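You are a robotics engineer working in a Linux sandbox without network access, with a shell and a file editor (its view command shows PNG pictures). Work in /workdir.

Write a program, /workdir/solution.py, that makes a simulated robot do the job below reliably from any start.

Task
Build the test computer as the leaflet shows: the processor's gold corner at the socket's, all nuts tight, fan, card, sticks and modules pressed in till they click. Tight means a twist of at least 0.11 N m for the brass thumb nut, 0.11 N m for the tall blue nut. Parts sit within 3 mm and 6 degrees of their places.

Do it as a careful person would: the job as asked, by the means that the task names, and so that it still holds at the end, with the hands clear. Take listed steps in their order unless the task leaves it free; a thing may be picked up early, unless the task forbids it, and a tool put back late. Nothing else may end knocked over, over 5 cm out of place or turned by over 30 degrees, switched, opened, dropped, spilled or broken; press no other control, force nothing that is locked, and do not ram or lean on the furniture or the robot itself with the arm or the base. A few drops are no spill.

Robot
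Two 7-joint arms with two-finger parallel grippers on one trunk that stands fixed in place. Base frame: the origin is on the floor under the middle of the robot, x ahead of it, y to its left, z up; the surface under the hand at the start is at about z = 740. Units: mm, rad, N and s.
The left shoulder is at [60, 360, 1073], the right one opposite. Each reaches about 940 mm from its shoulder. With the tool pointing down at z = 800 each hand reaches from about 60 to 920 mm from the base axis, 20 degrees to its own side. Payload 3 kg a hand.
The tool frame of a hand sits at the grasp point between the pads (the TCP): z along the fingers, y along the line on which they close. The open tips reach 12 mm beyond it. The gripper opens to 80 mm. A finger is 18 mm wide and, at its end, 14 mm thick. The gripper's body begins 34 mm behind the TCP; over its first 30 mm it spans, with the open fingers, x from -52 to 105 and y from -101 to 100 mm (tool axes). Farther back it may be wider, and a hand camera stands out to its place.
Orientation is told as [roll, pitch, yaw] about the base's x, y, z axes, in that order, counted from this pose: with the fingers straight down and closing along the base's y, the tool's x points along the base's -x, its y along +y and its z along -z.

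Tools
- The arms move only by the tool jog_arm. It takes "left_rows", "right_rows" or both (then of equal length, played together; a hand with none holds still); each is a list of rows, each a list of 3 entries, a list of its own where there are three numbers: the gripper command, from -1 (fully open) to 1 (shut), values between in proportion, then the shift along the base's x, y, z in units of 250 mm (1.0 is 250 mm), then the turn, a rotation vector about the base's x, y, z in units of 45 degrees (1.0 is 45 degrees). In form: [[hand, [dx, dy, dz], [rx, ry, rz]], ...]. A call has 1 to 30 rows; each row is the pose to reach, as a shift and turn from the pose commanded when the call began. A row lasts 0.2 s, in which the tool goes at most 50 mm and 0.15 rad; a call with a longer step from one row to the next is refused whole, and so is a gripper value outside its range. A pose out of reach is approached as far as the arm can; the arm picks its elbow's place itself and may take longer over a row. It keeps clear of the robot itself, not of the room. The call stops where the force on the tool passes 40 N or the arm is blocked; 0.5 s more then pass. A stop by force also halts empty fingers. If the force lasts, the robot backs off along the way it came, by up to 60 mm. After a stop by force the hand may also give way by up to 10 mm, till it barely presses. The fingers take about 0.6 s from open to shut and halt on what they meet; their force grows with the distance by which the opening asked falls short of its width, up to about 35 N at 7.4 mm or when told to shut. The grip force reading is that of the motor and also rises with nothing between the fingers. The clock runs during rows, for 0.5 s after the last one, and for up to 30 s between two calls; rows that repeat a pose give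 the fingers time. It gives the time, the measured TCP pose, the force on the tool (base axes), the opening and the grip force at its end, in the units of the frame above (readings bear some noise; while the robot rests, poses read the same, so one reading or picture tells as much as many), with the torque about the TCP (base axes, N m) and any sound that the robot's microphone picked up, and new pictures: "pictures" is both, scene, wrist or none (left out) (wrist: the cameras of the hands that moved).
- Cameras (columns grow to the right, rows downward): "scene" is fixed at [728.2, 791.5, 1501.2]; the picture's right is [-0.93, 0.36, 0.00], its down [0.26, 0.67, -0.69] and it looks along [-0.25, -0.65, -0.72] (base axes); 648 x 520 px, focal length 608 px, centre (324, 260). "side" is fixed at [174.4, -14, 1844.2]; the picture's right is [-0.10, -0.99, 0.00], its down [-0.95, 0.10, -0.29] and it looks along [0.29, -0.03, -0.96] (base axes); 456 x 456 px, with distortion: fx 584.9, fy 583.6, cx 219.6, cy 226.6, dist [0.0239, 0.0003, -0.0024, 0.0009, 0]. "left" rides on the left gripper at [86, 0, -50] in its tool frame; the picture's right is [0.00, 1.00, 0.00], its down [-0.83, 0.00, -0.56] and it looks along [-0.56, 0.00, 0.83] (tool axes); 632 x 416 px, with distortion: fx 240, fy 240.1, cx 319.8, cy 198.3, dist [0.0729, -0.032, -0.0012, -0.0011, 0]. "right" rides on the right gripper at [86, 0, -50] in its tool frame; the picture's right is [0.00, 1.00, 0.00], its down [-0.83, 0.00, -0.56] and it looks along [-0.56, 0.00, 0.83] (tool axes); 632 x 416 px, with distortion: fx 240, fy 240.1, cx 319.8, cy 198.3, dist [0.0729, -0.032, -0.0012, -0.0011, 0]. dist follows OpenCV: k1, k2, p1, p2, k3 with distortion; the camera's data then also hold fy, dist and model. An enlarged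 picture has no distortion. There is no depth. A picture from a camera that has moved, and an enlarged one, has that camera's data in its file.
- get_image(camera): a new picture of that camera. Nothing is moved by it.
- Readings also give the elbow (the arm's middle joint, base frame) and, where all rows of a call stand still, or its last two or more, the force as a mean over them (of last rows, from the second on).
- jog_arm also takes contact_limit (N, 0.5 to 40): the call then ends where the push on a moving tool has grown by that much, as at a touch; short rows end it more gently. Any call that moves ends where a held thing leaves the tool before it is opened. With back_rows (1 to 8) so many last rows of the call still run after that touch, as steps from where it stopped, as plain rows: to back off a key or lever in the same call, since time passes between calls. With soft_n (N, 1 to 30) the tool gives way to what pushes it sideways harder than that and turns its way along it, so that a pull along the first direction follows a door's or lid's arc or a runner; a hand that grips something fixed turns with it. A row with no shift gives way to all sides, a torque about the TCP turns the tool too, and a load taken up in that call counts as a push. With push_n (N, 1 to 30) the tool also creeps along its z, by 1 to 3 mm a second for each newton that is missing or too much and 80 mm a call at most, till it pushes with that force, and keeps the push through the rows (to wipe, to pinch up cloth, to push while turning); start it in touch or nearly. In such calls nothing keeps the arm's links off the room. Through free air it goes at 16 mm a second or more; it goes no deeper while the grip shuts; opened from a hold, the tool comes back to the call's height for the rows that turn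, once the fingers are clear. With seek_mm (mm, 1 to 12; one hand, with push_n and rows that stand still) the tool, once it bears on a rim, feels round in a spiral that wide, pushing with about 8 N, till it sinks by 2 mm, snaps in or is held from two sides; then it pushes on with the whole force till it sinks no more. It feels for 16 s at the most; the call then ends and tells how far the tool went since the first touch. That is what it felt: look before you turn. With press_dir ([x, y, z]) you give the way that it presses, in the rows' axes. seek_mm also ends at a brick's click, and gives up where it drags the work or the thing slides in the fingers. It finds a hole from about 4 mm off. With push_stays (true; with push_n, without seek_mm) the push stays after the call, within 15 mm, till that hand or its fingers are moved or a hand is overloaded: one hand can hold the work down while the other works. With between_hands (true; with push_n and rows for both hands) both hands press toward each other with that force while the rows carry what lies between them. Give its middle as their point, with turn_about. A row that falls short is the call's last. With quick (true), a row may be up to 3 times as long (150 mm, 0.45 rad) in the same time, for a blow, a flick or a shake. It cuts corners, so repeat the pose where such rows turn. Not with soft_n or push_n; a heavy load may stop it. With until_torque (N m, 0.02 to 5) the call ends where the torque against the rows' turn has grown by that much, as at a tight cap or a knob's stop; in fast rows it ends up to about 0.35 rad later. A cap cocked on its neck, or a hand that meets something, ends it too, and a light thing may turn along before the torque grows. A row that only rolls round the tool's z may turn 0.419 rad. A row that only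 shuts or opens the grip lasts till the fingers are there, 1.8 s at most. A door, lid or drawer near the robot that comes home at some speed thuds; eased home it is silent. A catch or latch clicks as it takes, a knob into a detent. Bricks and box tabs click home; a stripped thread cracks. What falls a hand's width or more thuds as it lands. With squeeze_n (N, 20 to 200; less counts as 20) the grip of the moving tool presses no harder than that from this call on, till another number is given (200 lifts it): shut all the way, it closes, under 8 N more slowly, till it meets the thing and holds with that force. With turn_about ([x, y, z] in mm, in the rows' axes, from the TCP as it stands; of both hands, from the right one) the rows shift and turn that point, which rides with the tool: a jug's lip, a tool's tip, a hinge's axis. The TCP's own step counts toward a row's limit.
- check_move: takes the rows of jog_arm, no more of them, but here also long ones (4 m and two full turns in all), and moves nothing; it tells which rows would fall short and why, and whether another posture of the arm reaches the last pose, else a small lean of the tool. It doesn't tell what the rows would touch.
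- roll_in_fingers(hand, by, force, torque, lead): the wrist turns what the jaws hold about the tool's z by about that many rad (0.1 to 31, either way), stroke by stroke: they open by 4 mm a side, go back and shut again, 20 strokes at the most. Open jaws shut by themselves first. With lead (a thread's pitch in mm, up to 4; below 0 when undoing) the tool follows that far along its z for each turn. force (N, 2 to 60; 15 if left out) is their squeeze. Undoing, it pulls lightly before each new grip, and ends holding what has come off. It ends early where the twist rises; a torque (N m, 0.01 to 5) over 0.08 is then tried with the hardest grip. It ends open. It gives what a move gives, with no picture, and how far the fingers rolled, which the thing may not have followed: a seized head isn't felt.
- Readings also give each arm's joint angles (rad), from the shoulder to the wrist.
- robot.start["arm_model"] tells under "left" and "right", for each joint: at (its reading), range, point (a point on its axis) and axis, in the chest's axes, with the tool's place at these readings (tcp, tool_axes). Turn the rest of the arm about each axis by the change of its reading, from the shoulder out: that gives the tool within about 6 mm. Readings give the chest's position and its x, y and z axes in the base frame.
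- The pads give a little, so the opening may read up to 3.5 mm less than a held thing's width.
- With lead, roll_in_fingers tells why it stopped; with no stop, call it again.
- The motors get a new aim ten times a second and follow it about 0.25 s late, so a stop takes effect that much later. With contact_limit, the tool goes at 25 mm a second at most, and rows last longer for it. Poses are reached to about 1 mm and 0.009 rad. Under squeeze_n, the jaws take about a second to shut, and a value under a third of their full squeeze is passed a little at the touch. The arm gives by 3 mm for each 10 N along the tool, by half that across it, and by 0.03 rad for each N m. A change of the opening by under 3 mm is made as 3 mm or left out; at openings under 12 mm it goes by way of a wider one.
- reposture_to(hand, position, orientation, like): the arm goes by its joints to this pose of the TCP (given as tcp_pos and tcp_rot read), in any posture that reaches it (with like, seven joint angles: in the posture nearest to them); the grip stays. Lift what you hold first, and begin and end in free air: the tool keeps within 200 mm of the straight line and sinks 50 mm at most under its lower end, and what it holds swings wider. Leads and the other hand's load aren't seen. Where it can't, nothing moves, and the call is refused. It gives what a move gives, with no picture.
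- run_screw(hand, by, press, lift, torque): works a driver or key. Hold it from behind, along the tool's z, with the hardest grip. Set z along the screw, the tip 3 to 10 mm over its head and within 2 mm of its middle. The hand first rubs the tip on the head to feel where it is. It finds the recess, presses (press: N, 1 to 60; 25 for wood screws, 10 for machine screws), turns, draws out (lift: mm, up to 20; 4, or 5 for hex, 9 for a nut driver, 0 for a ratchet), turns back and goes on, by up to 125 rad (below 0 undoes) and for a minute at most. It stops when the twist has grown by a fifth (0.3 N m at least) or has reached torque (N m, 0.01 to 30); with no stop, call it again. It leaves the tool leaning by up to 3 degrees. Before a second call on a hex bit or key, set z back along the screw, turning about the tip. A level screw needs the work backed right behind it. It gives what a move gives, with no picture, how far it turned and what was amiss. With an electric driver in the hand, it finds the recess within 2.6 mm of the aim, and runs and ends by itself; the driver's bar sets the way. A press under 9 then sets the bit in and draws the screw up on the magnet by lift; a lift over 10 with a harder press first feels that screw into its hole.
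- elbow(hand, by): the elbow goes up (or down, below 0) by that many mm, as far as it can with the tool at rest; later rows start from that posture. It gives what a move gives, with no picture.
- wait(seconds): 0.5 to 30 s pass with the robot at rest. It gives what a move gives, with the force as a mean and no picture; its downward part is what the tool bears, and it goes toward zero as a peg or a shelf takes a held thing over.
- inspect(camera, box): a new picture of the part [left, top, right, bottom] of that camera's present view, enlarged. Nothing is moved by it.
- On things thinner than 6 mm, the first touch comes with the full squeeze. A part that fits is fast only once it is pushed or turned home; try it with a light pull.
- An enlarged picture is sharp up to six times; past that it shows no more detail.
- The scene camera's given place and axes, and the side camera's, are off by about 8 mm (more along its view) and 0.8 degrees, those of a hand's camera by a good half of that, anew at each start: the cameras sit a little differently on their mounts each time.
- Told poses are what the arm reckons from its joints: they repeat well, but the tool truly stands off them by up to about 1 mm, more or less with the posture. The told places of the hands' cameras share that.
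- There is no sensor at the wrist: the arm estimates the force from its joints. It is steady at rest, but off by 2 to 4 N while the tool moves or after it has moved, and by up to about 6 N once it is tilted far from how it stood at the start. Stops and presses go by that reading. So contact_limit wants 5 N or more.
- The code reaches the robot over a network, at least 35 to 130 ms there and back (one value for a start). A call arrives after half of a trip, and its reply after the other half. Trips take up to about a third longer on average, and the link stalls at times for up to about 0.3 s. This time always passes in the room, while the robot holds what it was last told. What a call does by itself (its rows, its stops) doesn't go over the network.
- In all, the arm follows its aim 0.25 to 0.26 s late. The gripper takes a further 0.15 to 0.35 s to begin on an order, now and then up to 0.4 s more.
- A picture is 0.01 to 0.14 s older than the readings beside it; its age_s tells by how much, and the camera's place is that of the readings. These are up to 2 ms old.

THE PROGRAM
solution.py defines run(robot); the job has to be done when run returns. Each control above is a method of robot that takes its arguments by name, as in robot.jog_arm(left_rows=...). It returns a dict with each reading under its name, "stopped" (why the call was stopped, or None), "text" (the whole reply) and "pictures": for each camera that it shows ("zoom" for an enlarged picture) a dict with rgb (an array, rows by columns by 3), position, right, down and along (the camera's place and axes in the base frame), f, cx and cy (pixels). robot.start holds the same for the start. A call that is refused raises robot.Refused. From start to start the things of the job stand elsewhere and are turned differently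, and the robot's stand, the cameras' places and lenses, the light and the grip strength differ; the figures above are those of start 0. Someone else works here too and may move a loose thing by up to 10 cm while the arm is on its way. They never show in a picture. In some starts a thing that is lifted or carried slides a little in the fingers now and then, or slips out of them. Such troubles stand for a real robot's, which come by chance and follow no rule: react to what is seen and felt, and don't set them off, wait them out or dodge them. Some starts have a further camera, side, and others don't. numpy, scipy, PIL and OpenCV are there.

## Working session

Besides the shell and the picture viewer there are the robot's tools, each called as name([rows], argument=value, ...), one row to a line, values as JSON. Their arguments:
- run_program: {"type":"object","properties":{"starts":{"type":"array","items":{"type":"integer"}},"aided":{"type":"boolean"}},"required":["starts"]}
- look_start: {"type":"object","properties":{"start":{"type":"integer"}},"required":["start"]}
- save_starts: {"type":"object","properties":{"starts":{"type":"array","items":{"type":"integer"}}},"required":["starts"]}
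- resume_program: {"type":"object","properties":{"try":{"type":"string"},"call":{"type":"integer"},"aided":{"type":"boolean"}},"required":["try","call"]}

Start 0 reads:
time_s: 0.0
left_tcp_pos: [459.1, 302.1, 1014.6]
left_tcp_rot: [0.0, 0.0, 0.0]
left_ft_force: [0.0, 0.0, 0.0]
left_wrist_torque: [0.0, 0.0, 0.0]
left_grip_width: 80.0
left_grip_force: 0.0
left_joint angles: [0.068, -0.367, 0.075, 2.613, 0.035, 0.895, 0.119]
left_elbow: [23.1, 355.7, 1397.0]
right_tcp_pos: [645.2, -210.5, 1086.7]
right_tcp_rot: [0.0, 0.002, -0.002]
right_ft_force: [0.0, 0.0, 0.0]
right_wrist_torque: [0.0, 0.0, 0.0]
right_grip_width: 80.0
right_grip_force: 0.1
right_joint angles: [0.175, 0.159, 0.08, 1.824, -0.014, 1.161, 0.262]
right_elbow: [188.0, -331.0, 1372.0]
chest position: [0.2, 0.1, 1072.9]
chest axes: [[1.0, -0.0002, 0.0], [0.0002, 1.0, 0.0], [0.0, 0.0, 1.0]]
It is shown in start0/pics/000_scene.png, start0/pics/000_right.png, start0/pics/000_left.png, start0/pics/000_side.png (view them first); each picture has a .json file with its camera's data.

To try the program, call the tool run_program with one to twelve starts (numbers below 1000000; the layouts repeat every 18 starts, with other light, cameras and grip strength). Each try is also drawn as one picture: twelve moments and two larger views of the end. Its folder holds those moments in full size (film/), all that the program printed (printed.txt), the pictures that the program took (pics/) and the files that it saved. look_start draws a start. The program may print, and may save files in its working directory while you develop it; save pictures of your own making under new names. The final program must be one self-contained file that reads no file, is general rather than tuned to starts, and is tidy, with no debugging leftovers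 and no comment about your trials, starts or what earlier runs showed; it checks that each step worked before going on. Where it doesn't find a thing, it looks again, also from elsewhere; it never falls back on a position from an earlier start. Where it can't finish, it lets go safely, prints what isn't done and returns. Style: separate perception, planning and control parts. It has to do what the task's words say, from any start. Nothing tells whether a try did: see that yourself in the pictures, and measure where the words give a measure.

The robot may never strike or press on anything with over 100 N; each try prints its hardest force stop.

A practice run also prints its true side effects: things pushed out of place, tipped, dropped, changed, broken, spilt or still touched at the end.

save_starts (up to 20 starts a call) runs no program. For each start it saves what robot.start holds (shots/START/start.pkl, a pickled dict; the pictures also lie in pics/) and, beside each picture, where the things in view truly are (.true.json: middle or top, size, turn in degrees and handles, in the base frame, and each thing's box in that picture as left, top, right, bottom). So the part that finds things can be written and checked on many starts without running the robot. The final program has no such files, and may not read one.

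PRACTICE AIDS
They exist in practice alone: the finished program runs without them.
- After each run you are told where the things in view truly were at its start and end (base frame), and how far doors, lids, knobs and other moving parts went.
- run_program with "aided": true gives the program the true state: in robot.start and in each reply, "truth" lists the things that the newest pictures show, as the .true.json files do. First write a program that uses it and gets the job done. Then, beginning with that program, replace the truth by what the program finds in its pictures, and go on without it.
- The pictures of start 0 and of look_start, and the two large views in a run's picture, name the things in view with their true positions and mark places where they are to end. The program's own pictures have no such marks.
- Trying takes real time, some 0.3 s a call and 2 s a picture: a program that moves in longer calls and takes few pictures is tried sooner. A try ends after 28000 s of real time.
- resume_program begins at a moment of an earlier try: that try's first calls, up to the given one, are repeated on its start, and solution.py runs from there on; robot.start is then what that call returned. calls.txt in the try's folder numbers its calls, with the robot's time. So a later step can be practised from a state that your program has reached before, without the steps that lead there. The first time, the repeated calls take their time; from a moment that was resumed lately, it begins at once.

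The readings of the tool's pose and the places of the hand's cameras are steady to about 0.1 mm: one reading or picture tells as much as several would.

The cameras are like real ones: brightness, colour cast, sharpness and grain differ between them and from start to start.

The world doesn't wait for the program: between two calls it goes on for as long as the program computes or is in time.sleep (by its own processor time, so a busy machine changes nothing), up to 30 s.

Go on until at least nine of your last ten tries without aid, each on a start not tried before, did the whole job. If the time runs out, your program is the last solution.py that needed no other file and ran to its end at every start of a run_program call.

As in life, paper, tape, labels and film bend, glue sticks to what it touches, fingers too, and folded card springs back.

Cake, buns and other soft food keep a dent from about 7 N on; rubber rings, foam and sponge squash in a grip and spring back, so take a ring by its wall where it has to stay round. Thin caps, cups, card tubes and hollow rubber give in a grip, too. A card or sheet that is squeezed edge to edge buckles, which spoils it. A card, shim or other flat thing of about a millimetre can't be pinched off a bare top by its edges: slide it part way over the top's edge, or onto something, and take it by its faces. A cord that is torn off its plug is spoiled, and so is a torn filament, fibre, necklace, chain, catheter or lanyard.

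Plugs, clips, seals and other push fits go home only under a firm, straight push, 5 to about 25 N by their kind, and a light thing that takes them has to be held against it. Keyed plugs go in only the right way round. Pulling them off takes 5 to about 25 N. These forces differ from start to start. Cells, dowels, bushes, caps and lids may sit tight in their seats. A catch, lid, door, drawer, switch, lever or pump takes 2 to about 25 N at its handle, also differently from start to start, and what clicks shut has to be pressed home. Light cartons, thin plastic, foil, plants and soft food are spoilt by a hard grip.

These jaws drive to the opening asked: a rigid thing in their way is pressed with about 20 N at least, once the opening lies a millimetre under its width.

```bash
cd /workdir; ls -laR . | head -60; for f in start0/pics/*.json; do echo $f; cat $f; echo; done; nproc; free -g; python3 -c "import cv2, scipy, numpy; print(cv2.__version__, scipy.__version__, numpy.__version__)"; pip list 2>/dev/null
```

```text
.:
total 16
drwxr-xr-x  4 agent agent 4096 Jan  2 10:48 .
drwxr-xr-x 22 root  root  4096 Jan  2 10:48 ..
drwxr-xr-x  2 agent agent 4096 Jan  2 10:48 pics
drwxr-xr-x  3 agent agent 4096 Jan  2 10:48 start0

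./pics:
total 8
drwxr-xr-x 2 agent agent 4096 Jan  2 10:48 .
drwxr-xr-x 4 agent agent 4096 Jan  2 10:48 ..

./start0:
total 12
drwxr-xr-x 3 agent agent 4096 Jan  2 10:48 .
drwxr-xr-x 4 agent agent 4096 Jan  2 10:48 ..
drwxr-xr-x 2 agent agent 4096 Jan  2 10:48 pics

./start0/pics:
total 1576
drwxr-xr-x 2 agent agent   4096 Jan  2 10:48 .
drwxr-xr-x 3 agent agent   4096 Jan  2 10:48 ..
-rw-r--r-- 1 agent agent    273 Jan  1  1970 000_left.json
-rw-r--r-- 1 agent agent 436477 Jan  1  1970 000_left.png
-rw-r--r-- 1 agent agent    274 Jan  1  1970 000_right.json
-rw-r--r-- 1 agent agent 321450 Jan  1  1970 000_right.png
-rw-r--r-- 1 agent agent    195 Jan  1  1970 000_scene.json
-rw-r--r-- 1 agent agent 491345 Jan  1  1970 000_scene.png
-rw-r--r-- 1 agent agent    273 Jan  1  1970 000_side.json
-rw-r--r-- 1 agent agent 332287 Jan  1  1970 000_side.png
start0/pics/000_left.json
{"position": [373.2, 303.1, 1064.3], "right": [-0.0006, 1.0, 0.0012], "down": [0.8279, -0.0002, 0.5609], "along": [0.5609, 0.0013, -0.8279], "f": 240.0, "cx": 319.8, "cy": 198.3, "fy": 240.1, "dist": [0.0729, -0.032, -0.0012, -0.0011, 0], "model": "radial", "age_s": 0.037}
start0/pics/000_right.json
{"position": [560.5, -209.9, 1137.2], "right": [0.0022, 1.0, 0.0009], "down": [0.8286, -0.0024, 0.5599], "along": [0.5599, -0.0005, -0.8286], "f": 240.0, "cx": 319.8, "cy": 198.3, "fy": 240.1, "dist": [0.0729, -0.032, -0.0012, -0.0011, 0], "model": "radial", "age_s": 0.046}
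start0/pics/000_scene.json
{"position": [728.2, 791.5, 1501.2], "right": [-0.9333, 0.359, 0.0], "down": [0.2594, 0.6744, -0.6913], "along": [-0.2482, -0.6452, -0.7226], "f": 607.7, "cx": 324.0, "cy": 260.0, "age_s": 0.073}
start0/pics/000_side.json
{"position": [174.4, -14.0, 1844.2], "right": [-0.1046, -0.9945, 0.0], "down": [-0.9527, 0.1002, -0.2871], "along": [0.2855, -0.03, -0.9579], "f": 584.9, "cx": 219.6, "cy": 226.6, "fy": 583.6, "dist": [0.0239, 0.0003, -0.0024, 0.0009, 0], "model": "radial", "age_s": 0.119}
2
               total        used        free      shared  buff/cache   available
Mem:               3           0           3           0           0           3
Swap:              0           0           0
4.12.0 1.16.1 2.3.5
```

View /workdir/start0/pics/000_scene.png

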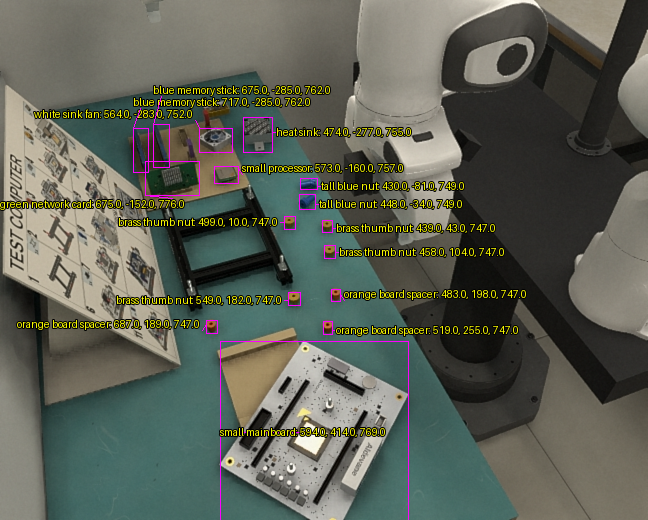

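View /workdir/start0/pics/000_right.png

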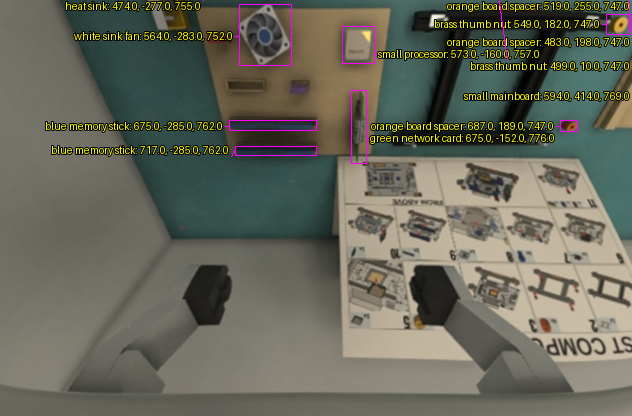

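View /workdir/start0/pics/000_left.png

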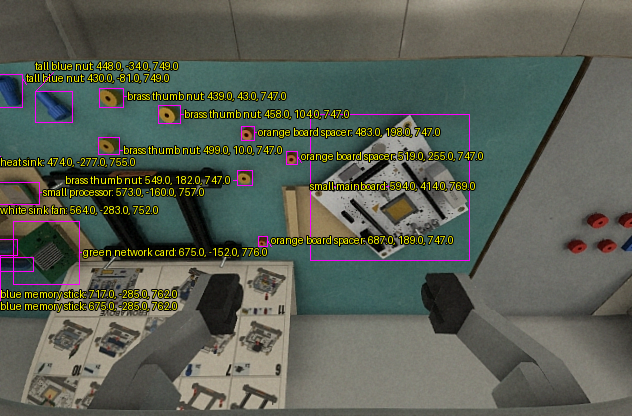

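View /workdir/start0/pics/000_side.png

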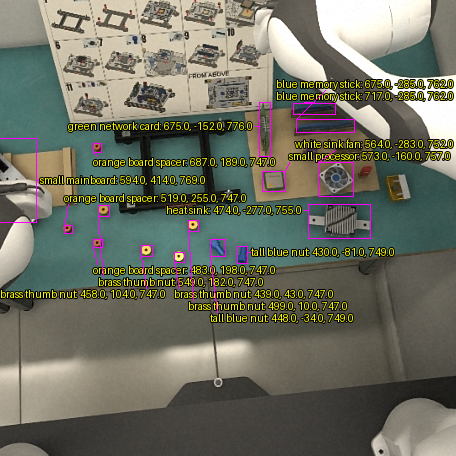

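save_starts(starts=[0,1,2,3,4,5,6,7,8,9,10,11,12,13,14,15,16,17])

```text
shots/0: start.pkl, pics/000_scene.true.json, pics/000_right.true.json, pics/000_left.true.json, pics/000_side.true.json
shots/1: start.pkl, pics/000_scene.true.json, pics/000_right.true.json, pics/000_left.true.json, pics/000_side.true.json
shots/2: start.pkl, pics/000_scene.true.json, pics/000_right.true.json, pics/000_left.true.json, pics/000_side.true.json
shots/3: start.pkl, pics/000_scene.true.json, pics/000_right.true.json, pics/000_left.true.json, pics/000_side.true.json
shots/4: start.pkl, pics/000_scene.true.json, pics/000_right.true.json, pics/000_left.true.json, pics/000_side.true.json
shots/5: start.pkl, pics/000_scene.true.json, pics/000_right.true.json, pics/000_left.true.json, pics/000_side.true.json
shots/6: start.pkl, pics/000_scene.true.json, pics/000_right.true.json, pics/000_left.true.json, pics/000_side.true.json
shots/7: start.pkl, pics/000_scene.true.json, pics/000_right.true.json, pics/000_left.true.json, pics/000_side.true.json
shots/8: start.pkl, pics/000_scene.true.json, pics/000_right.true.json, pics/000_left.true.json, pics/000_side.true.json
shots/9: start.pkl, pics/000_scene.true.json, pics/000_right.true.json, pics/000_left.true.json, pics/000_side.true.json
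shots/10: start.pkl, pics/000_scene.true.json, pics/000_right.true.json, pics/000_left.true.json, pics/000_side.true.json
shots/11: start.pkl, pics/000_scene.true.json, pics/000_right.true.json, pics/000_left.true.json, pics/000_side.true.json
shots/12: start.pkl, pics/000_scene.true.json, pics/000_right.true.json, pics/000_left.true.json, pics/000_side.true.json
shots/13: start.pkl, pics/000_scene.true.json, pics/000_right.true.json, pics/000_left.true.json, pics/000_side.true.json
shots/14: start.pkl, pics/000_scene.true.json, pics/000_right.true.json, pics/000_left.true.json, pics/000_side.true.json
shots/15: start.pkl, pics/000_scene.true.json, pics/000_right.true.json, pics/000_left.true.json, pics/000_side.true.json
shots/16: start.pkl, pics/000_scene.true.json, pics/000_right.true.json, pics/000_left.true.json, pics/000_side.true.json
shots/17: start.pkl, pics/000_scene.true.json, pics/000_right.true.json, pics/000_left.true.json, pics/000_side.true.json
```

```bash
cd /workdir; ls -la shots/0 shots/0/pics; for f in shots/0/pics/*.true.json; do echo $f; cat $f; echo; done; python3 -c "
import pickle
s=pickle.load(open('shots/0/start.pkl','rb'))
for k,v in s.items():
    if k=='pictures':
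        for c,p in v.items(): print(c,{a:(b if a!='rgb' else b.shape) for a,b in p.items()})
    else: print(k,repr(v))
"
```

```text
shots/0:
total 3156
drwxr-xr-x  3 agent agent    4096 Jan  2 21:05 .
drwxr-xr-x 20 agent agent    4096 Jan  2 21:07 ..
drwxr-xr-x  2 agent agent    4096 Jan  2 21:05 pics
-rw-r--r--  1 agent agent 3217507 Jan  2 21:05 start.pkl

shots/0/pics:
total 1560
drwxr-xr-x 2 agent agent   4096 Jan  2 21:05 .
drwxr-xr-x 3 agent agent   4096 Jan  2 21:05 ..
-rw-r--r-- 1 agent agent    273 Jan  1  1970 000_left.json
-rw-r--r-- 1 agent agent 435730 Jan  1  1970 000_left.png
-rw-r--r-- 1 agent agent   2811 Jan  1  1970 000_left.true.json
-rw-r--r-- 1 agent agent    274 Jan  1  1970 000_right.json
-rw-r--r-- 1 agent agent 310819 Jan  1  1970 000_right.png
-rw-r--r-- 1 agent agent   2697 Jan  1  1970 000_right.true.json
-rw-r--r-- 1 agent agent    195 Jan  1  1970 000_scene.json
-rw-r--r-- 1 agent agent 481845 Jan  1  1970 000_scene.png
-rw-r--r-- 1 agent agent   2825 Jan  1  1970 000_scene.true.json
-rw-r--r-- 1 agent agent    273 Jan  1  1970 000_side.json
-rw-r--r-- 1 agent agent 320410 Jan  1  1970 000_side.png
-rw-r--r-- 1 agent agent   2819 Jan  1  1970 000_side.true.json
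shots/0/pics/000_left.true.json
{"time_s": 0.0, "things": [{"name": "small mainboard", "centre": [594.0, 414.0, 769.0], "size": [212.0, 170.0, 31.0], "yaw": 40.0, "tilt": 6, "foot_top_z": [740.0, 797.0], "box": [310, 114, 469, 260]}, {"name": "orange board spacer", "centre": [519.0, 255.0, 747.0], "size": [14.0, 14.0, 14.0], "yaw": 14.0, "tilt": 0, "foot_top_z": [740.0, 754.0], "box": [286, 151, 297, 164]}, {"name": "orange board spacer", "centre": [687.0, 189.0, 747.0], "size": [14.0, 14.0, 14.0], "yaw": -91.0, "tilt": 0, "foot_top_z": [740.0, 754.0], "box": [258, 236, 267, 246]}, {"name": "orange board spacer", "centre": [483.0, 198.0, 747.0], "size": [14.0, 14.0, 14.0], "yaw": 45.0, "tilt": 0, "foot_top_z": [740.0, 754.0], "box": [241, 126, 254, 140]}, {"name": "small processor", "centre": [573.0, -160.0, 757.0], "size": [40.0, 40.0, 5.0], "yaw": -90.0, "tilt": 0, "foot_top_z": [754.0, 759.0], "box": [-4, 182, 39, 204]}, {"name": "heat sink", "centre": [474.0, -277.0, 755.0], "size": [118.0, 56.0, 30.0], "yaw": -102.0, "tilt": 0, "foot_top_z": [740.0, 769.0], "box": [-57, 130, -43, 155]}, {"name": "brass thumb nut", "centre": [549.0, 182.0, 747.0], "size": [19.0, 19.0, 15.0], "yaw": 173.0, "tilt": 0, "foot_top_z": [740.0, 755.0], "box": [237, 170, 252, 185]}, {"name": "brass thumb nut", "centre": [439.0, 43.0, 747.0], "size": [19.0, 19.0, 15.0], "yaw": -76.0, "tilt": 0, "foot_top_z": [740.0, 755.0], "box": [99, 88, 123, 107]}, {"name": "brass thumb nut", "centre": [458.0, 104.0, 747.0], "size": [19.0, 19.0, 15.0], "yaw": 125.0, "tilt": 0, "foot_top_z": [740.0, 755.0], "box": [158, 105, 180, 123]}, {"name": "brass thumb nut", "centre": [499.0, 10.0, 747.0], "size": [19.0, 19.0, 15.0], "yaw": 23.0, "tilt": 0, "foot_top_z": [740.0, 755.0], "box": [98, 137, 119, 154]}, {"name":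 "tall blue nut", "centre": [430.0, -81.0, 749.0], "size": [19.0, 19.0, 31.0], "yaw": -16.0, "tilt": 81, "foot_top_z": [737.0, 760.0], "box": [-10, 74, 22, 107]}, {"name": "tall blue nut", "centre": [448.0, -34.0, 749.0], "size": [19.0, 19.0, 31.0], "yaw": -148.0, "tilt": 81, "foot_top_z": [737.0, 760.0], "box": [35, 91, 72, 122]}, {"name": "white sink fan", "centre": [564.0, -283.0, 752.0], "size": [50.0, 50.0, 15.0], "yaw": 117.0, "tilt": 0, "foot_top_z": [745.0, 760.0], "box": [-58, 167, -28, 208]}, {"name": "blue memory stick", "centre": [717.0, -285.0, 762.0], "size": [133.0, 7.0, 34.0], "yaw": -90.0, "tilt": 0, "foot_top_z": [745.0, 779.0], "box": [-34, 257, 33, 271]}, {"name": "blue memory stick", "centre": [675.0, -285.0, 762.0], "size": [133.0, 7.0, 34.0], "yaw": -90.0, "tilt": 0, "foot_top_z": [745.0, 779.0], "box": [-49, 239, 17, 255]}, {"name": "green network card", "centre": [675.0, -152.0, 776.0], "size": [14.0, 92.0, 62.0], "yaw": -90.0, "tilt": 3, "foot_top_z": [745.0, 807.0], "box": [13, 221, 79, 284]}]}
shots/0/pics/000_right.true.json
{"time_s": 0.0, "things": [{"name": "small mainboard", "centre": [594.0, 414.0, 769.0], "size": [212.0, 170.0, 31.0], "yaw": 40.0, "tilt": 6, "foot_top_z": [740.0, 797.0], "box": [664, 41, 693, 155]}, {"name": "orange board spacer", "centre": [519.0, 255.0, 747.0], "size": [14.0, 14.0, 14.0], "yaw": 14.0, "tilt": 0, "foot_top_z": [740.0, 754.0], "box": [650, 2, 665, 23]}, {"name": "orange board spacer", "centre": [687.0, 189.0, 747.0], "size": [14.0, 14.0, 14.0], "yaw": -91.0, "tilt": 0, "foot_top_z": [740.0, 754.0], "box": [560, 120, 577, 131]}, {"name": "orange board spacer", "centre": [483.0, 198.0, 747.0], "size": [14.0, 14.0, 14.0], "yaw": 45.0, "tilt": 0, "foot_top_z": [740.0, 754.0], "box": [627, -35, 646, -12]}, {"name":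 "small processor", "centre": [573.0, -160.0, 757.0], "size": [40.0, 40.0, 5.0], "yaw": -90.0, "tilt": 0, "foot_top_z": [754.0, 759.0], "box": [342, 26, 374, 63]}, {"name": "heat sink", "centre": [474.0, -277.0, 755.0], "size": [118.0, 56.0, 30.0], "yaw": -102.0, "tilt": 0, "foot_top_z": [740.0, 769.0], "box": [207, -67, 315, -21]}, {"name": "brass thumb nut", "centre": [549.0, 182.0, 747.0], "size": [19.0, 19.0, 15.0], "yaw": 173.0, "tilt": 0, "foot_top_z": [740.0, 755.0], "box": [606, 14, 629, 34]}, {"name": "brass thumb nut", "centre": [439.0, 43.0, 747.0], "size": [19.0, 19.0, 15.0], "yaw": -76.0, "tilt": 0, "foot_top_z": [740.0, 755.0]}, {"name": "brass thumb nut", "centre": [458.0, 104.0, 747.0], "size": [19.0, 19.0, 15.0], "yaw": 125.0, "tilt": 0, "foot_top_z": [740.0, 755.0]}, {"name": "brass thumb nut", "centre": [499.0, 10.0, 747.0], "size": [19.0, 19.0, 15.0], "yaw": 23.0, "tilt": 0, "foot_top_z": [740.0, 755.0], "box": [496, -42, 519, -20]}, {"name": "tall blue nut", "centre": [430.0, -81.0, 749.0], "size": [19.0, 19.0, 31.0], "yaw": -16.0, "tilt": 81, "foot_top_z": [737.0, 760.0]}, {"name": "tall blue nut", "centre": [448.0, -34.0, 749.0], "size": [19.0, 19.0, 31.0], "yaw": -148.0, "tilt": 81, "foot_top_z": [737.0, 760.0]}, {"name": "white sink fan", "centre": [564.0, -283.0, 752.0], "size": [50.0, 50.0, 15.0], "yaw": 117.0, "tilt": 0, "foot_top_z": [745.0, 760.0], "box": [239, 4, 291, 65]}, {"name": "blue memory stick", "centre": [717.0, -285.0, 762.0], "size": [133.0, 7.0, 34.0], "yaw": -90.0, "tilt": 0, "foot_top_z": [745.0, 779.0], "box": [235, 146, 316, 155]}, {"name": "blue memory stick", "centre": [675.0, -285.0, 762.0], "size": [133.0, 7.0, 34.0], "yaw": -90.0, "tilt": 0, "foot_top_z": [745.0, 779.0], "box": [229, 120, 316, 130]}, {"name": "green network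 card", "centre": [675.0, -152.0, 776.0], "size": [14.0, 92.0, 62.0], "yaw": -90.0, "tilt": 3, "foot_top_z": [745.0, 807.0], "box": [351, 90, 366, 163]}]}
shots/0/pics/000_scene.true.json
{"time_s": 0.0, "things": [{"name": "small mainboard", "centre": [594.0, 414.0, 769.0], "size": [212.0, 170.0, 31.0], "yaw": 40.0, "tilt": 6, "foot_top_z": [740.0, 797.0], "box": [220, 341, 408, 520]}, {"name": "orange board spacer", "centre": [519.0, 255.0, 747.0], "size": [14.0, 14.0, 14.0], "yaw": 14.0, "tilt": 0, "foot_top_z": [740.0, 754.0], "box": [323, 321, 332, 334]}, {"name": "orange board spacer", "centre": [687.0, 189.0, 747.0], "size": [14.0, 14.0, 14.0], "yaw": -91.0, "tilt": 0, "foot_top_z": [740.0, 754.0], "box": [206, 320, 217, 333]}, {"name": "orange board spacer", "centre": [483.0, 198.0, 747.0], "size": [14.0, 14.0, 14.0], "yaw": 45.0, "tilt": 0, "foot_top_z": [740.0, 754.0], "box": [331, 289, 340, 301]}, {"name": "small processor", "centre": [573.0, -160.0, 757.0], "size": [40.0, 40.0, 5.0], "yaw": -90.0, "tilt": 0, "foot_top_z": [754.0, 759.0], "box": [214, 166, 238, 183]}, {"name": "heat sink", "centre": [474.0, -277.0, 755.0], "size": [118.0, 56.0, 30.0], "yaw": -102.0, "tilt": 0, "foot_top_z": [740.0, 769.0], "box": [243, 117, 272, 152]}, {"name": "brass thumb nut", "centre": [549.0, 182.0, 747.0], "size": [19.0, 19.0, 15.0], "yaw": 173.0, "tilt": 0, "foot_top_z": [740.0, 755.0], "box": [288, 292, 300, 305]}, {"name": "brass thumb nut", "centre": [439.0, 43.0, 747.0], "size": [19.0, 19.0, 15.0], "yaw": -76.0, "tilt": 0, "foot_top_z": [740.0, 755.0], "box": [322, 220, 332, 232]}, {"name": "brass thumb nut", "centre": [458.0, 104.0, 747.0], "size": [19.0, 19.0, 15.0], "yaw": 125.0, "tilt": 0, "foot_top_z": [740.0, 755.0], "box": [324, 245, 335, 258]}, {"name": "brass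 thumb nut", "centre": [499.0, 10.0, 747.0], "size": [19.0, 19.0, 15.0], "yaw": 23.0, "tilt": 0, "foot_top_z": [740.0, 755.0], "box": [284, 216, 295, 229]}, {"name": "tall blue nut", "centre": [430.0, -81.0, 749.0], "size": [19.0, 19.0, 31.0], "yaw": -16.0, "tilt": 81, "foot_top_z": [737.0, 760.0], "box": [300, 178, 317, 189]}, {"name": "tall blue nut", "centre": [448.0, -34.0, 749.0], "size": [19.0, 19.0, 31.0], "yaw": -148.0, "tilt": 81, "foot_top_z": [737.0, 760.0], "box": [299, 194, 315, 209]}, {"name": "white sink fan", "centre": [564.0, -283.0, 752.0], "size": [50.0, 50.0, 15.0], "yaw": 117.0, "tilt": 0, "foot_top_z": [745.0, 760.0], "box": [199, 128, 232, 152]}, {"name": "blue memory stick", "centre": [717.0, -285.0, 762.0], "size": [133.0, 7.0, 34.0], "yaw": -90.0, "tilt": 0, "foot_top_z": [745.0, 779.0], "box": [133, 128, 148, 172]}, {"name": "blue memory stick", "centre": [675.0, -285.0, 762.0], "size": [133.0, 7.0, 34.0], "yaw": -90.0, "tilt": 0, "foot_top_z": [745.0, 779.0], "box": [153, 124, 169, 167]}, {"name": "green network card", "centre": [675.0, -152.0, 776.0], "size": [14.0, 92.0, 62.0], "yaw": -90.0, "tilt": 3, "foot_top_z": [745.0, 807.0], "box": [145, 161, 199, 195]}]}
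shots/0/pics/000_side.true.json
{"time_s": 0.0, "things": [{"name": "small mainboard", "centre": [594.0, 414.0, 769.0], "size": [212.0, 170.0, 31.0], "yaw": 40.0, "tilt": 6, "foot_top_z": [740.0, 797.0], "box": [-19, 138, 36, 222]}, {"name": "orange board spacer", "centre": [519.0, 255.0, 747.0], "size": [14.0, 14.0, 14.0], "yaw": 14.0, "tilt": 0, "foot_top_z": [740.0, 754.0], "box": [64, 225, 72, 233]}, {"name": "orange board spacer", "centre": [687.0, 189.0, 747.0], "size": [14.0, 14.0, 14.0], "yaw": -91.0, "tilt": 0, "foot_top_z": [740.0, 754.0], "box": [93, 143, 101, 152]}, {"name": "orange board spacer", "centre": [483.0, 198.0, 747.0], "size": [14.0, 14.0, 14.0], "yaw": 45.0, "tilt": 0, "foot_top_z": [740.0, 754.0], "box": [93, 239, 102, 247]}, {"name": "small processor", "centre": [573.0, -160.0, 757.0], "size": [40.0, 40.0, 5.0], "yaw": -90.0, "tilt": 0, "foot_top_z": [754.0, 759.0], "box": [262, 171, 285, 191]}, {"name": "heat sink", "centre": [474.0, -277.0, 755.0], "size": [118.0, 56.0, 30.0], "yaw": -102.0, "tilt": 0, "foot_top_z": [740.0, 769.0], "box": [308, 204, 370, 238]}, {"name": "brass thumb nut", "centre": [549.0, 182.0, 747.0], "size": [19.0, 19.0, 15.0], "yaw": 173.0, "tilt": 0, "foot_top_z": [740.0, 755.0], "box": [98, 205, 109, 216]}, {"name": "brass thumb nut", "centre": [439.0, 43.0, 747.0], "size": [19.0, 19.0, 15.0], "yaw": -76.0, "tilt": 0, "foot_top_z": [740.0, 755.0], "box": [174, 252, 184, 262]}, {"name": "brass thumb nut", "centre": [458.0, 104.0, 747.0], "size": [19.0, 19.0, 15.0], "yaw": 125.0, "tilt": 0, "foot_top_z": [740.0, 755.0], "box": [141, 245, 152, 256]}, {"name": "brass thumb nut", "centre": [499.0, 10.0, 747.0], "size": [19.0, 19.0, 15.0], "yaw": 23.0, "tilt": 0, "foot_top_z": [740.0, 755.0], "box": [188, 220, 198, 231]}, {"name":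 "tall blue nut", "centre": [430.0, -81.0, 749.0], "size": [19.0, 19.0, 31.0], "yaw": -16.0, "tilt": 81, "foot_top_z": [737.0, 760.0], "box": [237, 246, 247, 263]}, {"name": "tall blue nut", "centre": [448.0, -34.0, 749.0], "size": [19.0, 19.0, 31.0], "yaw": -148.0, "tilt": 81, "foot_top_z": [737.0, 760.0], "box": [210, 239, 225, 256]}, {"name": "white sink fan", "centre": [564.0, -283.0, 752.0], "size": [50.0, 50.0, 15.0], "yaw": 117.0, "tilt": 0, "foot_top_z": [745.0, 760.0], "box": [318, 162, 353, 196]}, {"name": "blue memory stick", "centre": [717.0, -285.0, 762.0], "size": [133.0, 7.0, 34.0], "yaw": -90.0, "tilt": 0, "foot_top_z": [745.0, 779.0], "box": [293, 103, 335, 114]}, {"name": "blue memory stick", "centre": [675.0, -285.0, 762.0], "size": [133.0, 7.0, 34.0], "yaw": -90.0, "tilt": 0, "foot_top_z": [745.0, 779.0], "box": [296, 119, 354, 132]}, {"name": "green network card", "centre": [675.0, -152.0, 776.0], "size": [14.0, 92.0, 62.0], "yaw": -90.0, "tilt": 3, "foot_top_z": [745.0, 807.0], "box": [259, 102, 270, 156]}]}
stopped None
text 'time_s: 0.0\nleft_tcp_pos: [459.1, 302.1, 1014.6]\nleft_tcp_rot: [0.0, 0.0, 0.0]\nleft_ft_force: [0.0, 0.0, 0.0]\nleft_wrist_torque: [0.0, 0.0, 0.0]\nleft_grip_width: 80.0\nleft_grip_force: 0.0\nleft_joint angles: [0.068, -0.367, 0.075, 2.613, 0.035, 0.895, 0.119]\nleft_elbow: [23.1, 355.7, 1397.0]\nright_tcp_pos: [645.2, -210.5, 1086.7]\nright_tcp_rot: [0.0, 0.002, -0.002]\nright_ft_force: [0.0, 0.0, 0.0]\nright_wrist_torque: [0.0, 0.0, 0.0]\nright_grip_width: 80.0\nright_grip_force: 0.1\nright_joint angles: [0.175, 0.159, 0.08, 1.824, -0.014, 1.161, 0.262]\nright_elbow: [188.0, -331.0, 1372.0]\nchest position: [0.2, 0.1, 1072.9]\nchest axes: [[1.0, -0.0002, 0.0], [0.0002, 1.0, 0.0], [0.0, 0.0, 1.0]]'
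time_s 0.0
left_tcp_pos [459.1, 302.1, 1014.6]
left_tcp_rot [0.0, 0.0, 0.0]
left_ft_force [0.0, 0.0, 0.0]
left_wrist_torque [0.0, 0.0, 0.0]
left_grip_width 80.0
left_grip_force 0.0
left_joint angles [0.068, -0.367, 0.075, 2.613, 0.035, 0.895, 0.119]
left_elbow [23.1, 355.7, 1397.0]
right_tcp_pos [645.2, -210.5, 1086.7]
right_tcp_rot [0.0, 0.002, -0.002]
right_ft_force [0.0, 0.0, 0.0]
right_wrist_torque [0.0, 0.0, 0.0]
right_grip_width 80.0
right_grip_force 0.1
right_joint angles [0.175, 0.159, 0.08, 1.824, -0.014, 1.161, 0.262]
right_elbow [188.0, -331.0, 1372.0]
chest position [0.2, 0.1, 1072.9]
chest axes [[1.0, -0.0002, 0.0], [0.0002, 1.0, 0.0], [0.0, 0.0, 1.0]]
scene {'position': array([ 728.2,  791.5, 1501.2]), 'right': array([-0.9333,  0.359 ,  0.    ]), 'down': array([ 0.2594,  0.6744, -0.6913]), 'along': array([-0.2482, -0.6452, -0.7226]), 'f': 607.7, 'cx': 324.0, 'cy': 260.0, 'age_s': 0.073, 'rgb': (520, 648, 3)}
right {'position': array([ 560.5, -209.9, 1137.2]), 'right': array([2.2e-03, 1.0e+00, 9.0e-04]), 'down': array([ 0.8286, -0.0024,  0.5599]), 'along': array([ 5.599e-01, -5.000e-04, -8.286e-01]), 'f': 240.0, 'cx': 319.8, 'cy': 198.3, 'fy': 240.1, 'dist': array([ 0.0729, -0.032 , -0.0012, -0.0011,  0.    ]), 'model': 'radial', 'age_s': 0.046, 'rgb': (416, 632, 3)}
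left {'position': array([ 373.2,  303.1, 1064.3]), 'right': array([-6.0e-04,  1.0e+00,  1.2e-03]), 'down': array([ 8.279e-01, -2.000e-04,  5.609e-01]), 'along': array([ 0.5609,  0.0013, -0.8279]), 'f': 240.0, 'cx': 319.8, 'cy': 198.3, 'fy': 240.1, 'dist': array([ 0.0729, -0.032 , -0.0012, -0.0011,  0.    ]), 'model': 'radial', 'age_s': 0.037, 'rgb': (416, 632, 3)}
side {'position': array([ 174.4,  -14. , 1844.2]), 'right': array([-0.1046, -0.9945,  0.    ]), 'down': array([-0.9527,  0.1002, -0.2871]), 'along': array([ 0.2855, -0.03  , -0.9579]), 'f': 584.9, 'cx': 219.6, 'cy': 226.6, 'fy': 583.6, 'dist': array([ 0.0239,  0.0003, -0.0024,  0.0009,  0.    ]), 'model': 'radial', 'age_s': 0.119, 'rgb': (456, 456, 3)}
arm_model {'left': {'at': [0.06877, -0.36634, 0.07522, 2.61223, 0.03456, 0.8957, 0.11816], 'range': [[-2.86234, 2.86234], [-1.72788, 1.72788], [-2.86234, 2.86234], [0.10472, 3.03687], [-2.86234, 2.86234], [-0.57596, 3.12414], [-3.64774, 2.07694]], 'point': [[60.0, 360.0, 0.0], [60.0, 360.0, 0.0], [-52.9, 367.8, 295.0], [23.3, 356.3, 324.5], [371.7, 312.3, 148.7], [371.7, 312.3, 148.7], [459.0, 302.0, 41.6]], 'axis': [[0.0, 0.0, -1.0], [0.0686, 0.9976, 0.0], [0.3574, -0.0246, -0.9336], [0.1385, 0.99, 0.0269], [-0.7749, 0.0914, 0.6254], [0.1171, 0.9931, -0.0001], [0.0006, 0.0, 1.0]], 'slides': [False, False, False, False, False, False, False], 'tcp': [459.0, 302.0, -58.4], 'tool_axes': [[-1.0, -0.0008, 0.0006], [-0.0008, 1.0, 0.0], [-0.0006, 0.0, -1.0]]}, 'right': {'at': [0.17541, 0.1597, 0.07959, 1.82352, -0.01326, 1.16099, 0.26128], 'range': [[-2.86234, 2.86234], [-1.72788, 1.72788], [-2.86234, 2.86234], [0.10472, 3.03687], [-2.86234, 2.86234], [-0.57596, 3.12414], [-3.64774, 2.07694]], 'point': [[60.0, -360.0, 0.0], [60.0, -360.0, 0.0], [109.5, -351.2, 312.0], [188.3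, -330.6, 298.9], [560.6, -233.0, 220.8], [560.6, -233.0, 220.8], [645.4, -210.4, 113.6]], 'axis': [[0.0, 0.0, 1.0], [-0.1745, 0.9847, 0.0], [0.1565, 0.0277, 0.9873], [-0.2512, 0.9679, 0.0126], [0.8857, 0.2351, -0.4004], [-0.2564, 0.9666, 0.0004], [-0.0021, -0.0001, -1.0]], 'slides': [False, False, False, False, False, False, False], 'tcp': [645.2, -210.4, 13.6], 'tool_axes': [[-1.0, 0.0019, 0.0021], [0.0019, 1.0, -0.0001], [-0.0021, -0.0001, -1.0]]}}
```

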